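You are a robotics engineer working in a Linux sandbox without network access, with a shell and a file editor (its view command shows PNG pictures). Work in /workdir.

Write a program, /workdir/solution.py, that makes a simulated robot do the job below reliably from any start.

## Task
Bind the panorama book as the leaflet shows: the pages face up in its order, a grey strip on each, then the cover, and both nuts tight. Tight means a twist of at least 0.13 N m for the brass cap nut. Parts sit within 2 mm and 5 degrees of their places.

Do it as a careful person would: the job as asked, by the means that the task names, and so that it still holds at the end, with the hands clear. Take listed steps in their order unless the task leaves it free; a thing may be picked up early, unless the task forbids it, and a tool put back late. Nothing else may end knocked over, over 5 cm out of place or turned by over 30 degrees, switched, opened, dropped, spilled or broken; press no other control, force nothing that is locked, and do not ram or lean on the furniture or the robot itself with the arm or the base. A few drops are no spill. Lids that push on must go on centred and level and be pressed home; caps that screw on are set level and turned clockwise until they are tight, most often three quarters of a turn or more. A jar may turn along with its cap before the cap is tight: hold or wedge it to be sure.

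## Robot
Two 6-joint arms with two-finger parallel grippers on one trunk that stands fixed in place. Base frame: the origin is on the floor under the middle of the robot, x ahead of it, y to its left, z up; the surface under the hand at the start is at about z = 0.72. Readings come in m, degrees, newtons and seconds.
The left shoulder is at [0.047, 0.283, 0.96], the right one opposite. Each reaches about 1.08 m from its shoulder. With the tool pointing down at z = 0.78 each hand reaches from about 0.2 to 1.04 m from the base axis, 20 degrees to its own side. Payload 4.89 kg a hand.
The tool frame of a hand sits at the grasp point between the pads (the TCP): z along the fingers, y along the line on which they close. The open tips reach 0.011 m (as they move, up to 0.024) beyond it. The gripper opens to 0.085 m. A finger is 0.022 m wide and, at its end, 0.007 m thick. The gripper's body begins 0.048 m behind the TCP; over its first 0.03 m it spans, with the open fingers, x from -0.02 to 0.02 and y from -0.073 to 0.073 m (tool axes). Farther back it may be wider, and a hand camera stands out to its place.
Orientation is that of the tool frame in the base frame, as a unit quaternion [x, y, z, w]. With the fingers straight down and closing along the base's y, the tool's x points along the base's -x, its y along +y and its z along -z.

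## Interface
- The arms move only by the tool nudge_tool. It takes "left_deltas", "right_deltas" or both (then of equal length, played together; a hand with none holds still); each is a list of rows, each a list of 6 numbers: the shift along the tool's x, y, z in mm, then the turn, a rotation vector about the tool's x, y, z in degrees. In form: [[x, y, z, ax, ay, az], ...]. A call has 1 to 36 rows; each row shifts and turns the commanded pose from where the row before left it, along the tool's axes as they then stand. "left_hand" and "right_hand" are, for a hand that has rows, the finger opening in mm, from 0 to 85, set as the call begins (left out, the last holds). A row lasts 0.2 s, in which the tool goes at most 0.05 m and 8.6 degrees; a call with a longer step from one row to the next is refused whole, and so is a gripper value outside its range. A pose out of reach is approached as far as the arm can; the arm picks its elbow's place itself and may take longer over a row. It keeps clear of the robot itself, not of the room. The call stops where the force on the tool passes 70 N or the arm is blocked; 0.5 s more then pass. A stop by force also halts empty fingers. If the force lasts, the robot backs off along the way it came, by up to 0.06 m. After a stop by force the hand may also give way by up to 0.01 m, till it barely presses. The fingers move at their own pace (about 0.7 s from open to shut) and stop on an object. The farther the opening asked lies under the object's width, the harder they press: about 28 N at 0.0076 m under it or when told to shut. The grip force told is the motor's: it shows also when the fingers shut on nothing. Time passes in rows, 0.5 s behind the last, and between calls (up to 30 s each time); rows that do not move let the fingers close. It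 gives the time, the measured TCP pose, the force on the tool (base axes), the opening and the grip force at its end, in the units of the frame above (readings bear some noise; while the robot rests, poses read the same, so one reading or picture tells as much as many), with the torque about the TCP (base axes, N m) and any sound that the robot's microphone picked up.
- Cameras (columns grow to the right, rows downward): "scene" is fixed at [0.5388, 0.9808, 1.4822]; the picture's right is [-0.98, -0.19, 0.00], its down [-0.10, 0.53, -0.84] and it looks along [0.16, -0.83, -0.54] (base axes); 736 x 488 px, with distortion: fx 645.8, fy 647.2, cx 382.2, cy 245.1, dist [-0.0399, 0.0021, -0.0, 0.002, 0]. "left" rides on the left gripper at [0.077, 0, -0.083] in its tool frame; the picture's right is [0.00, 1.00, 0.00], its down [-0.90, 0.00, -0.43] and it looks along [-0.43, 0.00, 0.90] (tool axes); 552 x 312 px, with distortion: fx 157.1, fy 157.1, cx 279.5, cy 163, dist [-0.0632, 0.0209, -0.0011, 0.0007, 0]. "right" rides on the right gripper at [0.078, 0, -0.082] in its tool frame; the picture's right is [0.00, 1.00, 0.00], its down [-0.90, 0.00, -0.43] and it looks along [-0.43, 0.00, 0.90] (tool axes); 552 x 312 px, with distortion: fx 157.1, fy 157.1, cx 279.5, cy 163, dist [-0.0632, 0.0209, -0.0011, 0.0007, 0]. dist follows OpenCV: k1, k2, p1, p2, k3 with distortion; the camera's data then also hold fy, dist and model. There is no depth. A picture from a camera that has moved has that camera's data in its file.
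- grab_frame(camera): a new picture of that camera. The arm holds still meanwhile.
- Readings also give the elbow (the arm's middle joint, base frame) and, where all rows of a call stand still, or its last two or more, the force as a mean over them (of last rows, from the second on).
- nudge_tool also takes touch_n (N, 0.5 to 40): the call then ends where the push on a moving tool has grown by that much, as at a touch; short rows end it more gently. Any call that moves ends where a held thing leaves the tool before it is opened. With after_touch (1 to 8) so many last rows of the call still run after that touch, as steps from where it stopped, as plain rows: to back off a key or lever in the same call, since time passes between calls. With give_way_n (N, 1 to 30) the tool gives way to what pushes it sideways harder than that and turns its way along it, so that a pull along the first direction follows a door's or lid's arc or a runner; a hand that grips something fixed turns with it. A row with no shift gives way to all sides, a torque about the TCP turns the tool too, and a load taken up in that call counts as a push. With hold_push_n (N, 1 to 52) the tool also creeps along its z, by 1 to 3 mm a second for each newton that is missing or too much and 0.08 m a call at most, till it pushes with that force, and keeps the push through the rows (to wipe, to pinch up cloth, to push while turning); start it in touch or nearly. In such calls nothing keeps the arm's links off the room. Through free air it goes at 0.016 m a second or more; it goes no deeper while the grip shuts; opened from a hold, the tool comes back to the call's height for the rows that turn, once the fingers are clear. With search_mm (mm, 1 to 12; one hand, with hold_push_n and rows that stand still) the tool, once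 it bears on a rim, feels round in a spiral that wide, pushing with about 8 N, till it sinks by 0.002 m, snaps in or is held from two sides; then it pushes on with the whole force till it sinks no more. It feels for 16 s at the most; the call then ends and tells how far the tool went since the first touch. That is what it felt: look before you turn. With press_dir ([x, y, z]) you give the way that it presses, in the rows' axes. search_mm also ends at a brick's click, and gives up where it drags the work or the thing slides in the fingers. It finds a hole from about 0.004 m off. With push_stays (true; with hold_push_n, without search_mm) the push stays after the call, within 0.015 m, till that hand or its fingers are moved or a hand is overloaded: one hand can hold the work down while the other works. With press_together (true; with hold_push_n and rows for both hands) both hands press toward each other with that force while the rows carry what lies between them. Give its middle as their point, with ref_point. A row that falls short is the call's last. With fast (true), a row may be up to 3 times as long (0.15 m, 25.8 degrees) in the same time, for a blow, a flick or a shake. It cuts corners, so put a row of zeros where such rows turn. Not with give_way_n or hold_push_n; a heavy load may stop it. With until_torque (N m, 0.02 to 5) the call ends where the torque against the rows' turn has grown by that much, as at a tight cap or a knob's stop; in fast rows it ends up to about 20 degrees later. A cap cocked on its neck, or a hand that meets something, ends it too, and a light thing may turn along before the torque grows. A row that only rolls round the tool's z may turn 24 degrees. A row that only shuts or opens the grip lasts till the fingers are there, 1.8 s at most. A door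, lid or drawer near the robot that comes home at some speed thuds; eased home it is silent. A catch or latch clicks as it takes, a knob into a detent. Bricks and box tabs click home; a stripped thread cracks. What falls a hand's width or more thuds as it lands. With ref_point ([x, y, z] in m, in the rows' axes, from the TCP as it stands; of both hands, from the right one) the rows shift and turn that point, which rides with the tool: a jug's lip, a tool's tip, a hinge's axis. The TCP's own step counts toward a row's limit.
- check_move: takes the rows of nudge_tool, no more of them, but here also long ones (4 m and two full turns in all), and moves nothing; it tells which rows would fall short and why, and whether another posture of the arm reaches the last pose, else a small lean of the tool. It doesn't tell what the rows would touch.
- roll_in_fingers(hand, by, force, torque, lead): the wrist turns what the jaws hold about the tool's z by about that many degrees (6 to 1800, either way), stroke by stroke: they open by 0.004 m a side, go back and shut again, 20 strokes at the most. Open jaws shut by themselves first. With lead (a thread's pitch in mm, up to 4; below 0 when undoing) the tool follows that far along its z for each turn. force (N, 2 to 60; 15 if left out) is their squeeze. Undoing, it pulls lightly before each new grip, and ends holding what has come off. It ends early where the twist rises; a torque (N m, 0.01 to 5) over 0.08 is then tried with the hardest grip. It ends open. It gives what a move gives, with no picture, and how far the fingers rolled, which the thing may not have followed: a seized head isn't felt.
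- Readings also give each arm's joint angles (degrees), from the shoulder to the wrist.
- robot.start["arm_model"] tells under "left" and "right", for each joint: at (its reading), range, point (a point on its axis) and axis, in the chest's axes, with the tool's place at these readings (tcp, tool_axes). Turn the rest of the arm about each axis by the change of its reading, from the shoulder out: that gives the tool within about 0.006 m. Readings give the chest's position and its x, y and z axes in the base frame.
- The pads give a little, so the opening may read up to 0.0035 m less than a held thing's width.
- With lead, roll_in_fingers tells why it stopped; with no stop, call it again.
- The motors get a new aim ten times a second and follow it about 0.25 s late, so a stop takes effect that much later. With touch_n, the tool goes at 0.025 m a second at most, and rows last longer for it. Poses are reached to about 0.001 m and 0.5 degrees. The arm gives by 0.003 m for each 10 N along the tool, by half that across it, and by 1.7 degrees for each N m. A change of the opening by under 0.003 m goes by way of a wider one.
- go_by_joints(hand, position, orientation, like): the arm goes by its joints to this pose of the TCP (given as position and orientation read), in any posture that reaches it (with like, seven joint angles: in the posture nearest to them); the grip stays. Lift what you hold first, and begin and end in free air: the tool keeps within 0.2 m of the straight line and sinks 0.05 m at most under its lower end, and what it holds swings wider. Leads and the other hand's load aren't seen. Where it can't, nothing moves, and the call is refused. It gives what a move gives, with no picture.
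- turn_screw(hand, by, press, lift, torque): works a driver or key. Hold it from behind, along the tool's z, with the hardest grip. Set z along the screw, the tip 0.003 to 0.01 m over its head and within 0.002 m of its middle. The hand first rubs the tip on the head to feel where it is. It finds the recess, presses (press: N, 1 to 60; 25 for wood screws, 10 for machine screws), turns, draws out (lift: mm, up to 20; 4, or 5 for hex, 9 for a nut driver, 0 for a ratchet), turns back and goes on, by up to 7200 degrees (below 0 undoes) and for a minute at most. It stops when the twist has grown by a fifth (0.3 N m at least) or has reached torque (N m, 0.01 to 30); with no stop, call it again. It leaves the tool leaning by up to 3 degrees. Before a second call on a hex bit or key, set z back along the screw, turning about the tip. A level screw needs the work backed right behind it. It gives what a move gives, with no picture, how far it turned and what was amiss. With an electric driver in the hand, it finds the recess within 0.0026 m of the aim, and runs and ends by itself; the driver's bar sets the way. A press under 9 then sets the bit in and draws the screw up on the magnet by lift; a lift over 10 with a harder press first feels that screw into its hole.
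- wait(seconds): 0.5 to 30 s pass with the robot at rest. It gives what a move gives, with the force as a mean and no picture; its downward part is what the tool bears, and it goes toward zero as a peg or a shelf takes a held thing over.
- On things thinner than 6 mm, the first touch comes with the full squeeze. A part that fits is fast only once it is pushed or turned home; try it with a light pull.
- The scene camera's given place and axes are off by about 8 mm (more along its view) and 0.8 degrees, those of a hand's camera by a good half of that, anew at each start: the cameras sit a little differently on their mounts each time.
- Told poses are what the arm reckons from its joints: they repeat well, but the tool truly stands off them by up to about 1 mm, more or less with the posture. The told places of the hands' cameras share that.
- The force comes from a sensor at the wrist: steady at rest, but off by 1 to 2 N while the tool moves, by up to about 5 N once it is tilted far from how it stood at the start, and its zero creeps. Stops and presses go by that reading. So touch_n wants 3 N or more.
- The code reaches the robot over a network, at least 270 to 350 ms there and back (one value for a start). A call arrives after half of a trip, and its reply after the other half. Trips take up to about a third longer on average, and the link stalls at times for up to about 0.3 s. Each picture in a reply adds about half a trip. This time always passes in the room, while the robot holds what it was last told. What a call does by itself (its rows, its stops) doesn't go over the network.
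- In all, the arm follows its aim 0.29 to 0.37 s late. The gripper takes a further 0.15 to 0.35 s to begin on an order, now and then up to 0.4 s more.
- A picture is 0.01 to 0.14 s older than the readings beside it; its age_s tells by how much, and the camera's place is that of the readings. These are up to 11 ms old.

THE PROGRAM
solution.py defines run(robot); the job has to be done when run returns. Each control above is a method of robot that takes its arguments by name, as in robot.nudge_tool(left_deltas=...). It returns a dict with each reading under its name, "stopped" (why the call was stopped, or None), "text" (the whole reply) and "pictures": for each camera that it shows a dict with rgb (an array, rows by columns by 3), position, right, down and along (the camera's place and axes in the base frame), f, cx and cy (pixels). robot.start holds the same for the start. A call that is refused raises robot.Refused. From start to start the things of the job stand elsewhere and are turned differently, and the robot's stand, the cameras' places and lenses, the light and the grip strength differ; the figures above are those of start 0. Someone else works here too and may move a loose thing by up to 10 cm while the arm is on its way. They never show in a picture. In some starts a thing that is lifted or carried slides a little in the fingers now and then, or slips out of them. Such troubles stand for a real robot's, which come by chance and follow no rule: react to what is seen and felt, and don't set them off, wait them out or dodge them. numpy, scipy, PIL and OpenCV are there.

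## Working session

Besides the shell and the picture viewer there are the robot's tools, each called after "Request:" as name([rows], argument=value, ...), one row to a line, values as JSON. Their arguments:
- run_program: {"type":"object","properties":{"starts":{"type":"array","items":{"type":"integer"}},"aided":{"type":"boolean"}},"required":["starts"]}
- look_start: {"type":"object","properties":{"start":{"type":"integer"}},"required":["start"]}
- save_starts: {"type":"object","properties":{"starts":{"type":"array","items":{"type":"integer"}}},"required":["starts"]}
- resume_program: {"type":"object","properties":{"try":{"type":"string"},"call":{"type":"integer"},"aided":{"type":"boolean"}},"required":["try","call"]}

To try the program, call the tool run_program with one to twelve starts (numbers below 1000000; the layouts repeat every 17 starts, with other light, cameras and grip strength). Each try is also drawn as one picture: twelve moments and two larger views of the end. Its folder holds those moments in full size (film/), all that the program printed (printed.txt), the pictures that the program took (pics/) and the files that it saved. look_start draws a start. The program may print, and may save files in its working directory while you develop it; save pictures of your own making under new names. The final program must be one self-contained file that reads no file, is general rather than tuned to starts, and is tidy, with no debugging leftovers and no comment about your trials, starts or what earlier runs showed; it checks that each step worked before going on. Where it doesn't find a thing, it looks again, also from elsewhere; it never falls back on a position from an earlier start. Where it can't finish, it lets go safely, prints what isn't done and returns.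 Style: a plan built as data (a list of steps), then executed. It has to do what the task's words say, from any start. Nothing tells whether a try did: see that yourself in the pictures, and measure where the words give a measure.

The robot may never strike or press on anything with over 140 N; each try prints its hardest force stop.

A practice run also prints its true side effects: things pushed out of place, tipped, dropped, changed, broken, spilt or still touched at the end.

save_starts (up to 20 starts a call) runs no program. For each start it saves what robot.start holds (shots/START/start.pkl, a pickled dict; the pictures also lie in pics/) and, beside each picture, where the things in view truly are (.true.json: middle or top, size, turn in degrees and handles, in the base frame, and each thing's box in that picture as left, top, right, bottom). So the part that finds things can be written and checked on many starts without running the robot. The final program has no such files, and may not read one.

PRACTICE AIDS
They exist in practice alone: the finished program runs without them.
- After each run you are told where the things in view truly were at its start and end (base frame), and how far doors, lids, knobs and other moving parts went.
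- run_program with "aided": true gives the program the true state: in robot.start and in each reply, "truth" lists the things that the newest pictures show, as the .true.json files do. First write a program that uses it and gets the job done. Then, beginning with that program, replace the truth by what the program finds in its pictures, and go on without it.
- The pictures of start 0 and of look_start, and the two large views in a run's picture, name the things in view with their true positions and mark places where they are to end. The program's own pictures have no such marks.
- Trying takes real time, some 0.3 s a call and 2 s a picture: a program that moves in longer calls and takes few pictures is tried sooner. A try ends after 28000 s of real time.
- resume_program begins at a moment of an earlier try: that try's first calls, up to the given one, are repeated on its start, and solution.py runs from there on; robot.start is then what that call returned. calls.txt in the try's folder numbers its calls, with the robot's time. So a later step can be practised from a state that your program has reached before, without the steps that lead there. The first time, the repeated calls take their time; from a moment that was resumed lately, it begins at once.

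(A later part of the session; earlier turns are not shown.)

```bash
cd /workdir; cat src/30_shapes.py src/35_scene.py
```

```text
# ------------------------------------------------------------------------------------ shapes
# A part's frame lies in the middle of its underside: x along its length, y toward its holes.

HALF_LENGTH, HALF_WIDTH = 70.0, 28.0
HOLE_X, HOLE_Y, HOLE_RADIUS = 45.0, 20.0, 3.25
PAGE, HINGE, STRIP, COVER, NUT = 5.5, 2.0, 3.5, 4.0, 11.5
NUT_RADIUS, POST_RADIUS, POST = 9.0, 2.5, 39.0
BED = 20.0
BOARD, RAIL = 8.0, 17.0
RESTS = ("rest", "short rest")
RISE = {"strip": STRIP, "cover": COVER, "nut": 0.0, **dict.fromkeys(PAGE_ORDER, HINGE)}
SLIDING = np.array([1, 1, 0, 0, 0, 1])
OPPONENTS = np.array([(1, -1, 0), (0, -1, 1), (0.13, 0.13, 0.13)]).T


def line(colour, start, end, z, drop=0.0, rim=True, spacing=7.0):
    """Edge points, with the named colour to the left of the way from start to end.

    A row holds: point, direction, outward normal, height of the side that shares its colour, radius (of an
    upright rod), colour layer, and whether the colour ends there.
    """
    start, end = np.r_[start, z][:3], np.r_[end, z][:3]
    count = max(5, round(np.linalg.norm(end - start) / spacing))
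    along = unit(end - start)
    return [np.r_[start + (end - start) * (k + 0.5) / count, along, unit(np.cross(along, UP)), drop, 0, LAYER[colour], rim]
            for k in range(count)]


def chain(colour, points, z, drop=0.0, **options):
    return [row for a, b in zip(points, points[1:]) for row in line(colour, a, b, z, drop, **options)]


def frame(colour, x, y0, y1, z, drop=0.0, **options):
    return chain(colour, [(-x, y0), (x, y0), (x, y1), (-x, y1), (-x, y0)], z, drop, **options)


def circle(colour, centre, radius, z, drop=0.0, count=8, rim=True):
    """Edge points round a disc, or round a hole if the radius is negative."""
    angles = np.arange(count) * 2 * np.pi / count
    return [np.r_[np.r_[centre, z] + radius * out, np.cross(UP, out), out, drop, 0, LAYER[colour], rim]
            for out in np.c_[np.cos(angles), np.sin(angles), 0 * angles]]


def holes(colour, y, z):
    return [row for x in (-HOLE_X, HOLE_X) for row in circle(colour, (x, y), -HOLE_RADIUS, z, rim=False)]


def posts(level=0.0):
    sides = [np.r_[x, HOLE_Y, z, UP, 0, 0, 0, 0, side * POST_RADIUS, LAYER["brass"], 0]
             for x in (-HOLE_X, HOLE_X) for side in (-1, 1) for z in np.linspace(level + 4, POST - 1, 14)]
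    return sides + [row for x in (-HOLE_X, HOLE_X) for row in circle("brass", (x, HOLE_Y), POST_RADIUS, POST, rim=False)]


class Shape:
    """What is known of a kind of thing: its solids, its edges and how it may lie."""

    def __init__(self, solids, edges, levels, play, marks=(), insets=(2.5,), ground="ground", half_turn=False):
        self.solids, self.levels, self.half_turn = solids, levels, half_turn
        self.play = np.r_[play[:3], np.radians(play[3:])]
        self.set_edges(edges)
        points, outward, layer = self.points[self.rim], self.outward[self.rim], self.layer[self.rim]
        inside = np.vstack([points - inset * outward for inset in insets])
        outside = np.vstack([points + (inset + 2) * outward for inset in insets])
        layer = np.tile(layer, len(insets))
        spots = [(inside, layer, 1.0), (inside, LAYER[ground], -0.7), (outside, layer, -0.6)]
        spots += [(np.linspace(a, b, 8), LAYER[colour], weight) for colour, a, b, weight in marks]
        self.spots = np.vstack([p for p, _, _ in spots])
        self.spot_layer = np.hstack([np.broadcast_to(k, len(p)) for p, k, _ in spots])
        self.spot_weight = np.hstack([np.full(len(p), w) for p, _, w in spots]) / len(inside)
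        self.inside = slice(len(inside))
        self.corners = np.vstack([corners(box) for box in solids])
        self.top = self.corners[:, 2].max()

    def set_edges(self, edges):
        rows = np.array(edges)
        self.points, self.along, self.outward = rows[:, 0:3], rows[:, 3:6], rows[:, 6:9]
        self.drop, self.radius, self.layer, self.rim = rows[:, 9], rows[:, 10], rows[:, 11].astype(int), rows[:, 12] > 0

    @cached_property
    def face(self):
        """Points all over the top."""
        return np.vstack([lattice(*(np.linspace(a + 1, b - 1, int(b - a) // 4 + 1) for a, b in (box[0:2], box[2:4])), [box[5]])
                          for box in self.solids])

    @property
    def sole(self):
        return self.face * (1, 1, 0)

    def outline(self, place, view):
        """The edge points that make the shape's outline in a view, and their outward normals."""
        sight = apply(inverse(place), view.pose[:3, 3]) - self.points
        outward = self.outward + np.sign(self.radius)[:, None] * unit(np.cross(sight, UP))
        lit = self.rim & (self.outward @ place[2, :3] > 0.35)
        lowered = np.where(lit, self.points[:, 2], self.drop) * (np.sum(sight * self.outward, 1) > 0)
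        return self.points + np.abs(self.radius)[:, None] * outward - lowered[:, None] * UP, outward


LOOSE = dict(levels=(1, 9, 18), play=(4, 4, 5, 12, 5, 4))
X, Y = HALF_LENGTH, HALF_WIDTH


def page_shape(colour):
    edges = (frame(colour, X, -Y, 10, PAGE, PAGE / 2) + holes("white", HOLE_Y, HINGE)
             + chain("white", [(X, 10), (X, Y), (-X, Y), (-X, 10)], HINGE)
             + frame(colour, 62, -23, 5, PAGE, rim=False, spacing=12))
    return Shape([(-X, X, -Y, 10, 0, PAGE), (-X, X, 10, Y, 0, HINGE)], edges, **LOOSE)


def rest_shape(half):
    return Shape([(-75, 75, -half, half, 0, BOARD)] + [(x - 4, x + 4, -half, half, BOARD, RAIL) for x in (-56, 56)],
                 frame("wood", 75, -half, half, BOARD, BOARD, spacing=12), (0,), (4, 4, 0, 0, 0, 3),
                 [(colour, (x, -half + 22, BOARD), (x, half - 22, BOARD), weight)
                  for x in (-45, -15, 15, 45) for colour, weight in (("wood", 1.5), ("table", -1.5))],
                 insets=(3, 10), ground="table", half_turn=True)


SHAPES = {colour: page_shape(colour) for colour in PAGE_ORDER}
SHAPES["strip"] = Shape([(-X, X, -8, 8, 0, STRIP)], frame("grey", X, -8, 8, STRIP, spacing=5.5) + holes("grey", 0, STRIP),
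                        marks=[("grey", (x, -0.5, STRIP), (x, 0.5, STRIP), -0.2) for x in (-HOLE_X, HOLE_X)], half_turn=True, **LOOSE)
SHAPES["cover"] = Shape([(-X, X, -Y, Y, 0, COVER)], frame("leather", X, -Y, Y, COVER, COVER) + holes("leather", HOLE_Y, COVER),
                        marks=[("leather", (-40, y, COVER), (40, y, COVER), np.sign(y)) for y in (-11, -7, 9, 13)], **LOOSE)
SHAPES["nut"] = Shape([(-NUT_RADIUS, NUT_RADIUS, -NUT_RADIUS, NUT_RADIUS, 0, NUT)],
                      circle("brass", (0, 0), NUT_RADIUS, NUT, NUT / 2, 20), (0, 8), (3, 3, 0, 0, 0, 0), insets=(3,))
SHAPES["book"] = Shape([(-X - 11, X + 11, -35, 35, -BED, 0), (-X - 11, -X, -35, 35, 0, 10), (X, X + 11, -35, 35, 0, 10)]
                       + [(x - 2.5, x + 2.5, HOLE_Y - 2.5, HOLE_Y + 2.5, 0, POST) for x in (-HOLE_X, HOLE_X)],
                       frame("leather", X, -Y, Y, 0, COVER / 2) + posts(), (BED,), (3, 3, 1, 0, 0, 3),
                       [("wood", (x, -25, 6), (x, 25, 6), 1) for x in (-76, 76)]
                       + [("brass", (x, HOLE_Y, POST - 9), (x, HOLE_Y, POST - 1), 3) for x in (-HOLE_X, HOLE_X)], ground="table")
SHAPES["rest"] = rest_shape(125)
SHAPES["short rest"] = rest_shape(115)
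SHAPES["leaflet"] = Shape([(-215, 215, z * 0.47 - 4, 190, 0, z + 15) for z in range(0, 260, 15)], line("white", (-210, 0), (210, 0), 0, spacing=12), (0,), (8, 4, 0, 0, 0, 2), insets=(4,))


@dataclass(eq=False)
class Thing:
    kind: str
    pose: np.ndarray
    score: float = 0.0
    closeups: tuple = ()

    @property
    def shape(self):
        return SHAPES[self.kind]

    @property
    def centre(self):
        return apply(self.pose, (0, 0, self.shape.top / 2))


# ------------------------------------------------------------------------- finding the things

def best_views(thing, views, count=4):
    """The views that show most of a thing, from nearest by, each with a weight."""
    points = apply(thing.pose, thing.shape.points)
    rated = []
    for view in views:
        shown = sample(view.clear, view.project(points)[None]).mean()
        sight = view.pose[:3, 3] - points.mean(0)
        if shown > 0.3 and np.hypot(*sight[:2]) < 60 + 1.3 * sight[2]:
            rated.append((shown * sight[2] / np.linalg.norm(sight) ** 2, view))
    return sorted(rated, key=lambda pair: -pair[0])[:count]


def spot_values(shape, places, rated):
    """For each of several poses and each spot of the shape: how well it is seen, and in its colour."""
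    points = np.einsum("pij,nj->pni", places[:, :3, :3], shape.spots) + places[:, None, :3, 3]
    seen = coloured = 0.0
    for weight, view in rated:
        pixels = view.project(points)
        shown = weight * sample(view.clear, pixels)
        seen, coloured = seen + shown, coloured + shown * view.colour_at(pixels, shape.spot_layer)
    return seen / rated[0][0], coloured / (seen + 0.02 * rated[0][0])


def rate(thing, views):
    """How much of the thing the views can show, and how well that matches (1 at best)."""
    rated = best_views(thing, views)
    if not rated:
        return 0.0, 0.0
    shape = thing.shape
    seen, values = (row[0] for row in spot_values(shape, thing.pose[None], rated))
    shown = np.mean(seen[shape.inside] > 0.3)
    return shown, values @ shape.spot_weight / max(shown, 0.5)


def settle(thing, views, play, rounds=10):
    """Moves a thing to where its colours match best, by random search."""
    rated, shape = best_views(thing, views), thing.shape
    if not rated:
        return thing
    chance = np.random.default_rng(0)
    mean = np.zeros(6)
    for _ in range(rounds):
        trials = mean + play * np.r_[np.zeros((1, 6)), chance.normal(size=(59, 6))]
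        places = np.tile(np.eye(4), (len(trials), 1, 1))
        places[:, :3, :3], places[:, :3, 3] = Rotation.from_rotvec(trials[:, 3:]).as_matrix(), trials[:, :3]
        places = thing.pose @ places
        lowest = (places[:, 2, :3] @ shape.corners.T).min(1) + places[:, 2, 3]
        scores = spot_values(shape, places, rated)[1] @ shape.spot_weight - 0.03 * np.maximum(0, TABLE - 1 - lowest)
        elite = trials[np.argsort(-scores)[:10]]
        play = 0.45 * play + 0.55 * np.sqrt(np.mean((elite - (mean + elite.mean(0)) / 2) ** 2, 0))
        mean = elite.mean(0)
    return Thing(thing.kind, thing.pose @ twist(mean))


def find_edges(shape, place, view, reach):
    """Points of the shape's outline, where the picture shows them, their normals and weights."""
    points, outward = shape.outline(place, view)
    places, normals = edge_normals(lambda p: view.project(apply(place, p)), points, shape.along, outward)
    steps = np.arange(-reach - 2, reach + 2.01, 0.5)
    pixels = places[:, None] + steps[:, None] * normals[:, None]
    shades = sample(view.rgb, pixels, cv2.INTER_CUBIC)
    shades /= shades.mean(1, keepdims=True) + 4
    change = np.linalg.norm((shades[:, 6:-2] - shades[:, 2:-6]) @ OPPONENTS, axis=2)
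    colour = view.colour_at(pixels, shape.layer[:, None])
    ending = np.where(shape.rim[:, None], np.maximum(colour[:, :-8] - colour[:, 8:], 0), 0.7)
    nearness = np.exp(-0.5 * (steps[4:-4] / reach) ** 2)
    best = (np.sqrt(change) * ending * nearness).argmax(1)
    rows = np.arange(len(best))
    found = peak(change * (np.abs(np.arange(change.shape[1]) - best[:, None]) <= 2))
    weights = ending[rows, best] * np.minimum(change[rows, best] / 0.12, 1) * (np.abs(steps[4] + 0.5 * found) < reach - 0.4)
    places = places + (steps[4] + 0.5 * found)[:, None] * normals
    weights *= sample(view.clear, places[None])[0] > 0.99
    keep = weights > 0.2
    return points[keep], places[keep], normals[keep], weights[keep]


def fit_edges(shape, place, views, play=None, reaches=(4, 2.5, 2)):
    """The pose, near the given one, at which the shape's edges lie on those in the pictures."""
    play = shape.play if play is None else play
    state = np.zeros(6)
    for reach in reaches:
        found = [(view, *find_edges(shape, place @ twist(state * play), view, reach)) for view in views]

        def misfit(x):
            moved = place @ twist(x * play)
            gaps = [weights * tamed(np.sum((view.project(apply(moved, points)) - places) * normals, 1) / (0.25 * reach))
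                    for view, points, places, normals, weights in found]
            return np.hstack([gap * np.sqrt(25 / max(len(gap), 25)) for gap in gaps] + [x / 2])

        state = least_squares(misfit, state, max_nfev=12).x
    return place @ twist(state * play)


def edges_met(shape, place, view):
    """How many of the shape's edge points lie right on an edge in the picture."""
    points, places, normals, weights = find_edges(shape, place, view, 2)
    return weights @ np.exp(-(np.sum((view.project(apply(place, points)) - places) * normals, 1) / 0.6) ** 2)


def measure(thing, views, spread=1.0):
    """The thing as the views show it, searched for round the given pose."""
    if spread:
        thing = settle(thing, views, thing.shape.play * spread)
    shape, chosen = thing.shape, [view for _, view in best_views(thing, views)]
    place = fit_edges(shape, thing.pose, chosen)
    if shape.play[3] and apply(place, shape.corners * (1, 1, 0))[:, 2].max() < TABLE + 4:
        place = fit_edges(shape, levelled(place, TABLE), chosen, shape.play * SLIDING)
    thing = Thing(thing.kind, place)
    thing.score = rate(thing, views)[1]
    return thing


def measure_anew(guess, views):
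    """As measure, but also trying what the guess is easily mistaken for."""
    def likelihood(candidate):
        return candidate.score - 0.002 * slope(candidate.pose) + 0.12 * (candidate.kind == "rest")

    thing = measure(guess, views)
    kind, rivals = thing.kind, []
    if kind in ("cover", "book") or (kind in PAGE_ORDER and thing.score < 0.6):
        rivals.append(Thing(kind, thing.pose @ turn("z", 180)))
    if kind in RESTS:
        rivals += [Thing(other, thing.pose @ pose((0, y, 0))) for other in RESTS for y in (-10, 10) if other != kind]
    if thing.score < 0.75 and thing.shape.play[3]:
        level = levelled(thing.pose, thing.pose[2, 3] + 3)
        rivals += [Thing(kind, level @ turn("x", roll)) for roll in (-50, -22, 22, 50)]
        rivals += [Thing(kind, thing.pose @ pose((x, 0, 0))) for x in ((-30, -15, 0, 15, 30) if kind == "strip" else (0,))]
    return max([thing] + [measure(rival, views) for rival in rivals], key=likelihood)


class Chart:
    """What the views show, laid out on level planes over the table, one map for each colour."""

    CELL, MARGIN, BORDER = 2.0, 280.0, 115

    def __init__(self, views):
        places = np.array([view.pose[:2, 3] for view in views])
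        self.views, self.planes = views, {}
        self.origin = places.min(0) - self.MARGIN
        self.size = np.ceil((np.ptp(places, axis=0) + 2 * self.MARGIN) / self.CELL).astype(int)
        self.cells = self.origin + self.CELL * lattice(*map(range, self.size)).reshape(*self.size, 2)
        self.open = np.ones(self.size, np.uint8)

    def pixels(self, points):
        return ((points[..., :2] - self.origin) / self.CELL)[..., ::-1]

    def plane(self, height):
        if height not in self.planes:
            maps, total = np.zeros((len(LAYER), *self.size), np.float32), np.zeros(self.size, np.float32)
            for view in self.views:
                corner = ((view.pose[:2, 3] - self.MARGIN - self.origin) / self.CELL).astype(int)
                window = tuple(slice(c, c + int(2 * self.MARGIN / self.CELL)) for c in corner)
                cells = self.cells[window]
                pixels = view.project(np.dstack([cells, np.full(cells.shape[:2], height)])).astype(np.float32)
                slant = np.linalg.norm(cells - view.pose[:2, 3], axis=2) / (view.pose[2, 3] - height)
                weight = (sample(view.clear, pixels) * np.exp(-3 * slant ** 2)).astype(np.float32)
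                total[window] += weight
                for layer, colour in zip(maps, np.split(view.layers, len(LAYER))):
                    layer[window] += weight * sample(colour, pixels)
            self.planes[height] = maps / (255 * (total + 1e-3))
        return self.planes[height] * self.open

    def close(self, thing):
        """Takes the thing's patch out of the maps."""
        cv2.fillConvexPoly(self.open, cv2.convexHull(self.pixels(footprint(thing, 2)).round().astype(np.int32)), 0)

    def table(self):
        """A map of as much of the table as the views show: how far inside its edge each cell lies."""
        ground = cv2.blur(self.plane(TABLE)[LAYER["ground"]], (3, 3)) > 0.6
        ground = cv2.morphologyEx(ground.astype(np.uint8), cv2.MORPH_OPEN, np.ones((9, 9), np.uint8))
        parts = cv2.findContours(cv2.dilate(ground, np.ones((41, 41), np.uint8)), cv2.RETR_EXTERNAL, cv2.CHAIN_APPROX_NONE)[0]
        ground &= cv2.fillPoly(np.zeros_like(ground), [max(parts, key=cv2.contourArea)], 1)
        top = cv2.fillConvexPoly(np.zeros_like(ground), cv2.convexHull(cv2.findNonZero(ground)), 1)
        return cv2.distanceTransform(top, cv2.DIST_L2, 3) * self.CELL

    def best_guess(self, kind, levels=None):
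        """The level pose at which a kind of thing matches the maps best."""
        shape, best = SHAPES[kind], Thing(kind, np.eye(4))
        width = np.ptp(shape.points, axis=0)[:2].min()
        stride = 1 if kind in ("strip", "nut") else 3 if kind in RESTS else 2
        yaws = {"nut": (0,), "leaflet": range(-120, -59, 2)}.get(kind, range(0, 180 if shape.half_turn else 360, 4))
        for level in levels or shape.levels:
            maps = self.plane(TABLE + min((0, 5, 13, 22, 33, 44, 55, 66), key=lambda z: abs(z - level - np.median(shape.spots[:, 2]))))
            around = cv2.blur(maps[shape.layer[0]], (int(width / self.CELL) + 3,) * 2)[::stride, ::stride]
            seeds = np.argwhere(around > min(0.6 * around.max(), 0.4)) * stride
            if around.max() < 0.06:
                continue
            maps = np.pad(maps, ((0, 0), (0, self.BORDER), (0, self.BORDER)))
            steps = np.array([maps.shape[2], 1])
            for yaw, narrowing in itertools.product(yaws, (1, 0.7) if shape.play[3] and level else (1,)):
                offsets = (apply(turn("z", yaw), shape.spots * (1, narrowing, 1))[:, :2] / self.CELL).round().astype(int)
                spots = offsets @ steps + shape.spot_layer * maps[0].size
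                scores = maps.ravel()[(seeds @ steps)[:, None] + spots] @ np.float32(shape.spot_weight)
                if scores.max() > best.score:
                    place = pose(np.r_[self.cells[tuple(seeds[scores.argmax()])], TABLE + level]) @ turn("z", yaw)
                    best = Thing(kind, place, scores.max())
        return best


def footprint(thing, margin=0.0):
    points = thing.shape.corners
    return apply(thing.pose, points + margin * np.sign(points - points.mean(0)) * (1, 1, 0))


def overlap(thing, other):
    """The share of a thing's rim that lies over or under the other thing."""
    points = apply(inverse(other.pose) @ thing.pose, thing.shape.spots[thing.shape.inside])[:, :2]
    box = other.shape.corners[:, :2]
    return np.mean(np.all((points > box.min(0)) & (points < box.max(0)), 1))


def lies_on(upper, lower):
    points = apply(inverse(upper.pose) @ lower.pose, lower.shape.face)
    under = np.all(np.abs(points[:, :2]) < upper.shape.corners[:, :2].max(0) - 0.5, 1)
    return under.sum() > 1 and points[under, 2].mean() < 2.8


def apart(thing, other):
    return np.linalg.norm(thing.centre - other.centre)


# Kinds that are searched for together, how many of them at most, and the match that is enough.
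SEARCH = (((*PAGE_ORDER, "cover"), 6, 0.5), (("strip",), 6, 0.25), (("nut",), 3, 0.4), (RESTS, 4, 0.35))
HIDING = {"book": (np.eye(4), (-HALF_LENGTH, HALF_LENGTH, -HALF_WIDTH, HALF_WIDTH, 0, POST + 4)),
          "leaflet": (turn("x", -25), (-225, 225, -5, 10, -5, 310))}


class Scene:
    """The things on the table, as last seen."""

    def __init__(self, views):
        self.things, self.fixed, self.stack = [], {}, []
        self.overview = Chart(views)
        self.table = self.overview.table()
        for kind in ("leaflet", "book"):
            shown = self.masked(views)
            chart, found = Chart(shown), []
            for _ in range(2):
                guess = chart.best_guess(kind)
                if guess.score > 0.3:
                    found.append(measure_anew(guess, shown))
                    chart.close(guess)
            if any(thing.score > 0.45 for thing in found):
                self.fixed[kind] = max(found, key=lambda thing: thing.score)

    @property
    def level(self):
        """How high the bound parts stand on the back cover."""
        return sum(RISE[thing.kind] for thing in self.stack)

    def of_kind(self, *kinds):
        return [thing for thing in self.things if thing.kind in kinds]

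    def lying_on(self, thing):
        return [other for other in self.of_kind(*RISE) if other is not thing and lies_on(other, thing)]

    def inside_table(self, points):
        return sample(self.table, self.overview.pixels(points))

    def masked(self, views, subject=None):
        """The views, less what lies off the table, the leaflet and, unless the subject lies on it, the book."""
        masked = []
        for view in views:
            rays = view.camera.rays @ view.pose[:3, :3].T
            ground = view.pose[:3, 3] + rays * (view.pose[2, 3] - TABLE) / np.maximum(-rays[..., 2:], 1e-3)
            hidden = self.inside_table(ground) < 3
            for kind, thing in self.fixed.items():
                if not (kind == "book" and subject and overlap(subject, thing)):
                    hidden |= view.shows(thing.pose @ HIDING[kind][0], HIDING[kind][1])
            masked.append(view.without(hidden))
        return masked

    def update(self, views):
        """Checks the known things against the views and adds what else they show."""
        views = self.masked(views)
        chart, things = Chart(views), []
        for kinds, count, enough in SEARCH:
            sure, doubtful, unseen = [], [], []
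            for thing in (thing for thing in self.things if thing.kind in kinds):
                shown, score = rate(thing, views)
                if shown < 0.6:
                    unseen.append(thing)
                elif score > (0.7 * thing.score if thing.kind in RESTS else 0.68):
                    sure.append(thing)
                elif score > 0.6 * enough:
                    doubtful.append(measure(thing, views, 0.5))
            for thing in sure + unseen:
                chart.close(thing)
            sure += self.search(chart, kinds, count - len(sure), enough, sure + unseen, [thing.kind for thing in sure + self.stack])
            for thing in [thing for thing in doubtful if thing.score > 0.8 * enough] + unseen:
                if not any(overlap(thing, other) > 0.5 if kinds[0] not in PAGE_ORDER else other.kind == thing.kind for other in sure):
                    sure.append(thing)
                    chart.close(thing)
            things += sure
        self.things = things

    def review(self, thing, views):
        """Takes in close views of a thing and of what lies round it."""
        if overlap(thing, self.fixed["book"]):
            self.things.remove(thing)
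            self.search_book(thing, self.masked(views, thing))
        self.update(views)
        found = min(self.of_kind(thing.kind), key=lambda other: apart(other, thing), default=None)
        if found and apart(found, thing) < 50:
            seen = measure_anew(found, self.masked(views, found))
            found.pose, found.score, found.closeups = seen.pose, seen.score, views
            if found.score < 0.2:
                self.things.remove(found)

    def search_book(self, guess, views):
        """Looks for a part that should lie on the book or half on it."""
        known = [thing for thing in self.things + self.stack[-1:] if thing.kind == guess.kind]
        seen = measure_anew(guess, views)
        if seen.score < 0.6:
            chart = Chart(views)
            for thing in known:
                chart.close(thing)
            guess = chart.best_guess(guess.kind, (BED + self.level, BED + (self.level + POST) / 2, BED + POST))
            if guess.score > 0.15:
                seen = max(seen, measure_anew(guess, views), key=lambda thing: thing.score)
        if seen.score > 0.35 and all(apart(seen, thing) > 6 for thing in known):
            self.things.append(seen)

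    def search(self, chart, kinds, count, enough, known, settled):
        """Up to `count` more things of these kinds, the best matches first."""
        single = kinds[0] in PAGE_ORDER
        guesses = {kind: chart.best_guess(kind) for kind in kinds if not (single and kind in settled)}
        found = []
        for _ in range(count + 3):
            guess = max(guesses.values(), key=lambda thing: thing.score, default=None)
            if guess is None or guess.score < 0.15 or len(found) >= count:
                break
            thing = measure_anew(guess, chart.views)
            if thing.score > enough and all(overlap(thing, other) < (0.1 if thing.kind == "nut" else 0.6) for other in known + found):
                found.append(thing)
                chart.close(thing)
                if single:
                    del guesses[thing.kind]
            elif single:
                del guesses[guess.kind]
                continue
            else:
                chart.close(guess)
            guesses = {kind: chart.best_guess(kind) if overlap(old, guess) > 0.1 or not single else old
                       for kind, old in guesses.items()}
        return found
```

```bash
cd /workdir; cat src/40_arm.py src/45_grasps.py
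```

```text
# -------------------------------------------------------------------------------------- arms

WRIST_LIMIT = 168.0


class Arm:
    """One arm with its gripper and camera. `aim` follows the pose that the arm is told."""

    def __init__(self, robot, side):
        self.robot, self.side, self.reading = robot, side, robot.start
        model = robot.start["arm_model"][side]
        joints = (np.array(model["point"]) + robot.start["chest position"]) * 1000
        across = np.array(model["axis"][1])
        links = np.diff(joints[2:5], axis=0)
        self.base = joints[0]
        self.span = np.linalg.norm(links - np.outer(links @ across, across), axis=1).sum()
        self.offset = (joints[5] - joints[0]) @ across
        self.wrist_link = abs((joints[6] - joints[5]) @ model["axis"][5])
        self.hand_length = np.linalg.norm((np.array(model["tcp"]) - model["point"][6]) * 1000) + self.wrist_link
        self.aim = self.measured()
        self.camera = Camera(robot.start["pictures"][side], self.aim)
        self.load = None

    def measured(self):
        axes = Rotation.from_quat(self.reading[self.side + "_orientation"]).as_matrix()
        return pose(np.array(self.reading[self.side + "_position"]) * 1000, axes)

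    @property
    def opening(self):
        return self.reading[self.side + "_gripper_width"] * 1000

    @property
    def force(self):  # DEV
        return np.array(self.reading[self.side + "_wrist_force"])  # DEV

    @property
    def holds(self):
        return bool(self.load) and abs(self.opening - self.load.width) < 3 and self.reading[self.side + "_grip_force"] > 5

    def posture(self, tool):
        """Spare reach, turn of the last joint, bearing of the arm and the two wrist centres."""
        along = tool[:3, 2]
        outer = tool[:3, 3] - self.hand_length * along
        ray = (outer - self.base)[:2]
        bearing = np.arctan2(ray[1], ray[0]) - np.arcsin(self.offset / np.linalg.norm(ray))
        ahead = np.array([np.cos(bearing), np.sin(bearing), 0.0])
        across = np.array([-ahead[1], ahead[0], 0.0])
        link = unit(np.array([-along[2] * across[1], along[2] * across[0],
                              along[0] * across[1] - along[1] * across[0]]))
        inner = outer - self.wrist_link * link
        spare = self.span - np.hypot((inner - self.base) @ ahead, inner[2] - self.base[2])
        roll = np.degrees(np.arctan2(-link @ tool[:3, 1], -link @ tool[:3, 0]))
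        return spare, roll, np.degrees(bearing), inner, outer

    def reaches(self, tool, spare=3.0):
        room, roll = self.posture(tool)[:2]
        return room >= spare and abs(roll) <= WRIST_LIMIT

    def outward(self, point):
        return unit(np.r_[(point - self.base)[:2], 0.0])

    def drawn_in(self, tool, spare=3.0):
        """The pose, moved toward the shoulder as far as it takes to be within reach."""
        for _ in range(4):
            lack = spare - self.posture(tool)[0]
            if lack > 0:
                tool = shifted(tool, -lack * self.outward(tool[:3, 3]))
        return tool

    def between(self, start, end, step, angle):
        """Poses from start to end; the wrist turns the way that its joint allows."""
        ends = []
        for tool in (start, end):
            yaw, lean = yaw_and_lean(tool)
            _, roll, bearing = self.posture(tool)[:3]
            ends.append(np.r_[tool[:3, 3], roll + bearing + wrap(yaw - roll - bearing), lean])
        change = ends[1] - ends[0]
        swing = np.hypot(change[3], np.degrees(np.linalg.norm(change[4:])))
        count = max(1, int(np.ceil(max(np.linalg.norm(change[:3]) / step, swing / angle))))
        states = (ends[0] + change * i / count for i in range(1, count))
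        return [self.drawn_in(tool_pose(s[:3], s[3], s[4:]), 1.0) for s in states] + [end]

    def path(self, *targets, step=44.0):
        poses = [self.aim]
        for target in targets:
            poses += self.between(poses[-1], target, step, 7.5)
        return poses

    def follow(self, path, opening=None, **options):
        """Goes along the poses. Returns why the arm stopped short, or None."""
        if opening is not None:
            options[self.side + "_hand"] = float(np.clip(opening, 0, 85))
        while len(path) > 1:
            part, path = path[:37], path[36:]
            steps = [untwist(inverse(a) @ b) for a, b in zip(part, part[1:])]
            options[self.side + "_deltas"] = [np.r_[s[:3], np.degrees(s[3:])].tolist() for s in steps]
            self.reading = self.robot.nudge_tool(**options)
            self.aim = part[-1]
            if self.reading["stopped"] or distance(self.measured(), self.aim) > 8:
                self.aim = self.measured()
                return self.reading["stopped"] or "fell short"
        return None

    def move(self, *targets, opening=None, step=44.0):
        path = self.path(*targets, step=step)
        reason = self.follow(path + path[-1:], opening)
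        if reason:
            raise Trouble(f"the {self.side} arm stopped: {reason}")

    def feel(self, target, slow=8.0, force=3.5):
        """Goes straight to the target, the last mm slowly. Tells whether it touched something."""
        way = (target - self.aim)[:3, 3]
        near = shifted(target, -unit(way) * min(slow, np.linalg.norm(way)))
        if self.follow(self.path(near, step=4.0) + self.between(near, target, 1.0, 2.0), touch_n=force) is None:
            return False
        self.aim = shifted(target, unit(way) * (unit(way) @ (self.measured() - target)[:3, 3]))
        return True

    def lift(self, height, step=10.0):
        self.move(self.drawn_in(shifted(self.aim, UP * height)), step=step)

    def grip(self, opening):
        self.move(opening=opening)

    def look(self):
        picture = self.robot.grab_frame(camera=self.side)["pictures"][self.side]
        view = View(picture, self.camera, self.opening, self.measured()[:3, 3])
        self.aim = self.aim @ twist(0.3 * untwist(inverse(self.aim) @ view.tool))
        return view

# ------------------------------------------------------------------------------------ grasps

def gripper_points(opening, closed=None):
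    """Points on the gripper's underside in the tool frame, over all the way that its fingers close."""
    closed = opening if closed is None else closed
    tip, half = tip_reach(closed), opening / 2
    finger = np.vstack([lattice(np.linspace(-11, 11, 5), np.linspace(closed / 2, half + 7.5, 4), [tip]),
                        lattice((-11, 0, 11), (half, half + 7.5), (tip - 7, tip - 14)),
                        lattice((-15, 0, 15), (half + 10, half + 20), (tip - 22, tip - 34)),
                        lattice((-20, 20), (12, 42, 73), [-45])])
    return np.vstack([finger, finger * (1, -1, 1), lattice((60, 97), (-20, 0, 20), (-58, -100))])


def stacked(axes, positions):
    places = np.tile(np.eye(4), (len(axes), 1, 1))
    places[:, :3, :3], places[:, :3, 3] = axes, positions
    return places


class Relief:
    """How high the things on the table stand, mm by mm."""

    ORIGIN, SIZE = np.array([400, -800]), np.array([900, 1600])

    def __init__(self, things):
        heights = np.full(self.SIZE, TABLE, np.float32)
        for thing in things:
            normal = thing.pose[:3, 2]
            for box in thing.shape.solids:
                points = apply(thing.pose, corners(box)) - (*self.ORIGIN, 0)
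                low, high = (np.clip(bound[:2].round().astype(int), 0, self.SIZE) for bound in (points.min(0), points.max(0) + 1))
                if np.all(high > low):
                    outline = cv2.convexHull(((points[:, :2] - low)[:, ::-1] * 16).astype(np.int32))
                    inside = cv2.fillConvexPoly(np.zeros(high - low, np.uint8), outline, 1, shift=4)
                    cells = lattice(*map(range, low, high)).reshape(*(high - low), 2)
                    top = np.minimum(points[1, 2] - (cells - points[1, :2]) @ normal[:2] / normal[2], points[:, 2].max())
                    window = heights[low[0]:high[0], low[1]:high[1]]
                    window[:] = np.maximum(window, inside * top)
        self.maps = {0: heights}

    def room(self, places, points, margin):
        """For each pose, how far the lowest of the points stays above all that is within the margin."""
        if margin not in self.maps:
            disc = np.linalg.norm(lattice(*[range(-margin, margin + 1)] * 2), axis=1) < margin + 0.5
            self.maps[margin] = cv2.dilate(self.maps[0], disc.reshape(2 * margin + 1, -1).astype(np.uint8))
        places = np.float32(places)
        x, y, z = (places[..., axis, :3] @ np.float32(points).T + places[..., axis, 3:] for axis in range(3))
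        rows, columns = (np.clip(c - first + 0.5, 0, size - 1).astype(int) for c, first, size in zip((x, y), self.ORIGIN, self.SIZE))
        return (z - self.maps[margin][rows, columns]).min(-1)


@dataclass
class Span:
    """Two opposite edges to take a part by: their y, their heights, and how low the tips should go."""
    sides: tuple
    tops: tuple
    level: float
    cost: float = 0.0


SPANS = {colour: [Span((-Y, Y), (PAGE, HINGE), -1.5), Span((-Y, 10), (PAGE, PAGE), HINGE, 1.0)] for colour in PAGE_ORDER}
SPANS.update(strip=[Span((-8, 8), (STRIP, STRIP), -1.5)], cover=[Span((-Y, Y), (COVER, COVER), -1.5)],
             nut=[Span((-NUT_RADIUS, NUT_RADIUS), (NUT, NUT), 3.0)])
# The gap between a pad and the part on the way down, the margin kept to other things, and the cost.
APPROACHES = ((5.0, 4, 0.0), (3.0, 2, 0.8), (1.5, 1, 2.5), (1.2, 0, 6.0))


@dataclass
class Grasp:
    """A way to take a thing. `lands` tells if the tips go down on something, `hold` is the thing's pose in the tool frame."""
    thing: Thing
    tool: np.ndarray
    width: float
    opening: float
    lands: bool
    cost: float
    hold: np.ndarray


def grasps(thing, relief):
    """The ways to take a thing by two opposite edges without touching others."""
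    if thing.kind == "nut":
        grid = lattice([0], range(0, 360, 10), (0, -6, 6, -12, 12), range(-40, 41, 8), [0])
    else:
        rolls = np.r_[0, -5, 5, -10, 10, np.degrees(np.arctan2(-thing.pose[2, 1], thing.pose[2, 2])) * np.array([0.75, 1])]
        grid = lattice(range(-60, 61, 5), [0], rolls, range(-40, 41, 8), (0, 180))
    offset, spin, roll, pitch, flip = grid.T
    spun = Rotation.from_euler("z", spin, degrees=True)
    axes = (spun * Rotation.from_euler("XYZ", np.c_[roll, pitch, flip], degrees=True)).as_matrix() @ FINGERS_DOWN[:3, :3]
    along = axes[:, :, 2]
    lean = np.degrees(np.arccos(np.clip(-along @ thing.pose[2, :3], -1, 1)))
    corner = np.abs(np.tan(np.radians(pitch))) * (thing.kind != "nut")
    found = []
    for span, (gap, margin, tightness) in itertools.product(SPANS[thing.kind], APPROACHES):
        def point(y, z):
            return spun.apply(np.c_[offset, np.full((len(offset), 2), (y, z))])

        middle = point(np.mean(span.sides), (np.mean(span.tops) + max(span.level, 0)) / 2)

        def depth(y, z):
            return np.sum((point(y, z) - middle) * along, 1)

        if span.level == HINGE:
            wanted = depth(span.sides[1], HINGE) - 11 * corner - (gap + 7.5) * np.sin(np.radians(np.maximum(-roll, 0)))
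        else:
            wanted = np.maximum(*(depth(y, span.level) for y in span.sides)) - 7 * corner
        widths = np.ptp(span.sides) * np.cos(np.radians(roll)) + (min(span.tops) - max(span.level, 0)) * np.abs(np.sin(np.radians(roll)))
        reached, room, tools = wanted.copy(), np.zeros(len(grid)), np.zeros((len(grid), 4, 4))
        for width in np.unique(widths):
            chosen = np.flatnonzero((widths == width) & (lean < 45))
            points = gripper_points(width + 2 * gap, width)
            for _ in range(3):
                reached[chosen] += np.minimum(room[chosen], 0) / np.cos(np.radians(lean[chosen]))
                tools[chosen] = thing.pose @ stacked(axes[chosen], middle[chosen] + (reached[chosen, None] - tip_reach(width)) * along[chosen])
                room[chosen] = relief.room(tools[chosen], points, margin)
        bites = np.array([(reached + 7 * corner - depth(y, top)) * -along[:, 2] for y, top in zip(span.sides, span.tops)])
        bite = bites.min(0) / (2.5 if thing.kind == "nut" else 1)
        costs = (span.cost + tightness + (offset / 32) ** 2 + (pitch / 22) ** 2 + (lean / 40) ** 2 + np.minimum((roll / 7) ** 2, 5 + np.abs(roll) / 8)
                 + 0.8 * np.maximum(3.3 - bite, 0) ** 2)
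        for k in np.flatnonzero((lean < 45) & (room > -0.2) & (bite > 1.0) & (bites.max(0) < 32)):
            found.append(Grasp(thing, tools[k], widths[k], widths[k] + 2 * gap, room[k] < 1 or span.level == HINGE, costs[k],
                               inverse(tools[k]) @ thing.pose))
    return found


def pinches(thing, relief):
    """The ways to take a strip that leans on something by its faces, which sets it on edge."""
    if thing.kind != "strip" or abs(thing.pose[2, 1]) < 0.4:
        return []
    side, found = np.sign(thing.pose[2, 1]), []
    for offset, flip, (gap, margin, tightness) in itertools.product(range(-50, 51, 10), (0, 180), APPROACHES):
        edge = pose(apply(thing.pose, (offset, 8 * side, 0))) @ turn("z", heading(thing.pose)) @ pose((0, -4 * side, 1))
        tool = edge @ pose((0, 0, tip_reach(STRIP) - 8)) @ turn("z", flip) @ FINGERS_DOWN
        raised = max(0.0, -relief.room(tool, gripper_points(8 + 2 * gap, 6), margin))
        if raised < 6:
            tool = shifted(tool, UP * raised)
            upright = edge @ turn("x", 90 * side) @ pose((-offset, -8 * side, -STRIP / 2))
            cost = 3 + tightness + (offset / 32) ** 2 + raised / 3
            found.append(Grasp(thing, tool, STRIP, 8 + 2 * gap, raised > 0, cost, inverse(tool) @ upright))
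    return found


def finger_zone(kind):
    """Points on the ground beside a part that must be free if it is to be taken by its middle."""
    half = SHAPES[kind].corners[:, 1].max()
    return lattice(range(-15, 16, 5), np.r_[half:half + 16:4, -half:-half - 16:-4], [0])
```

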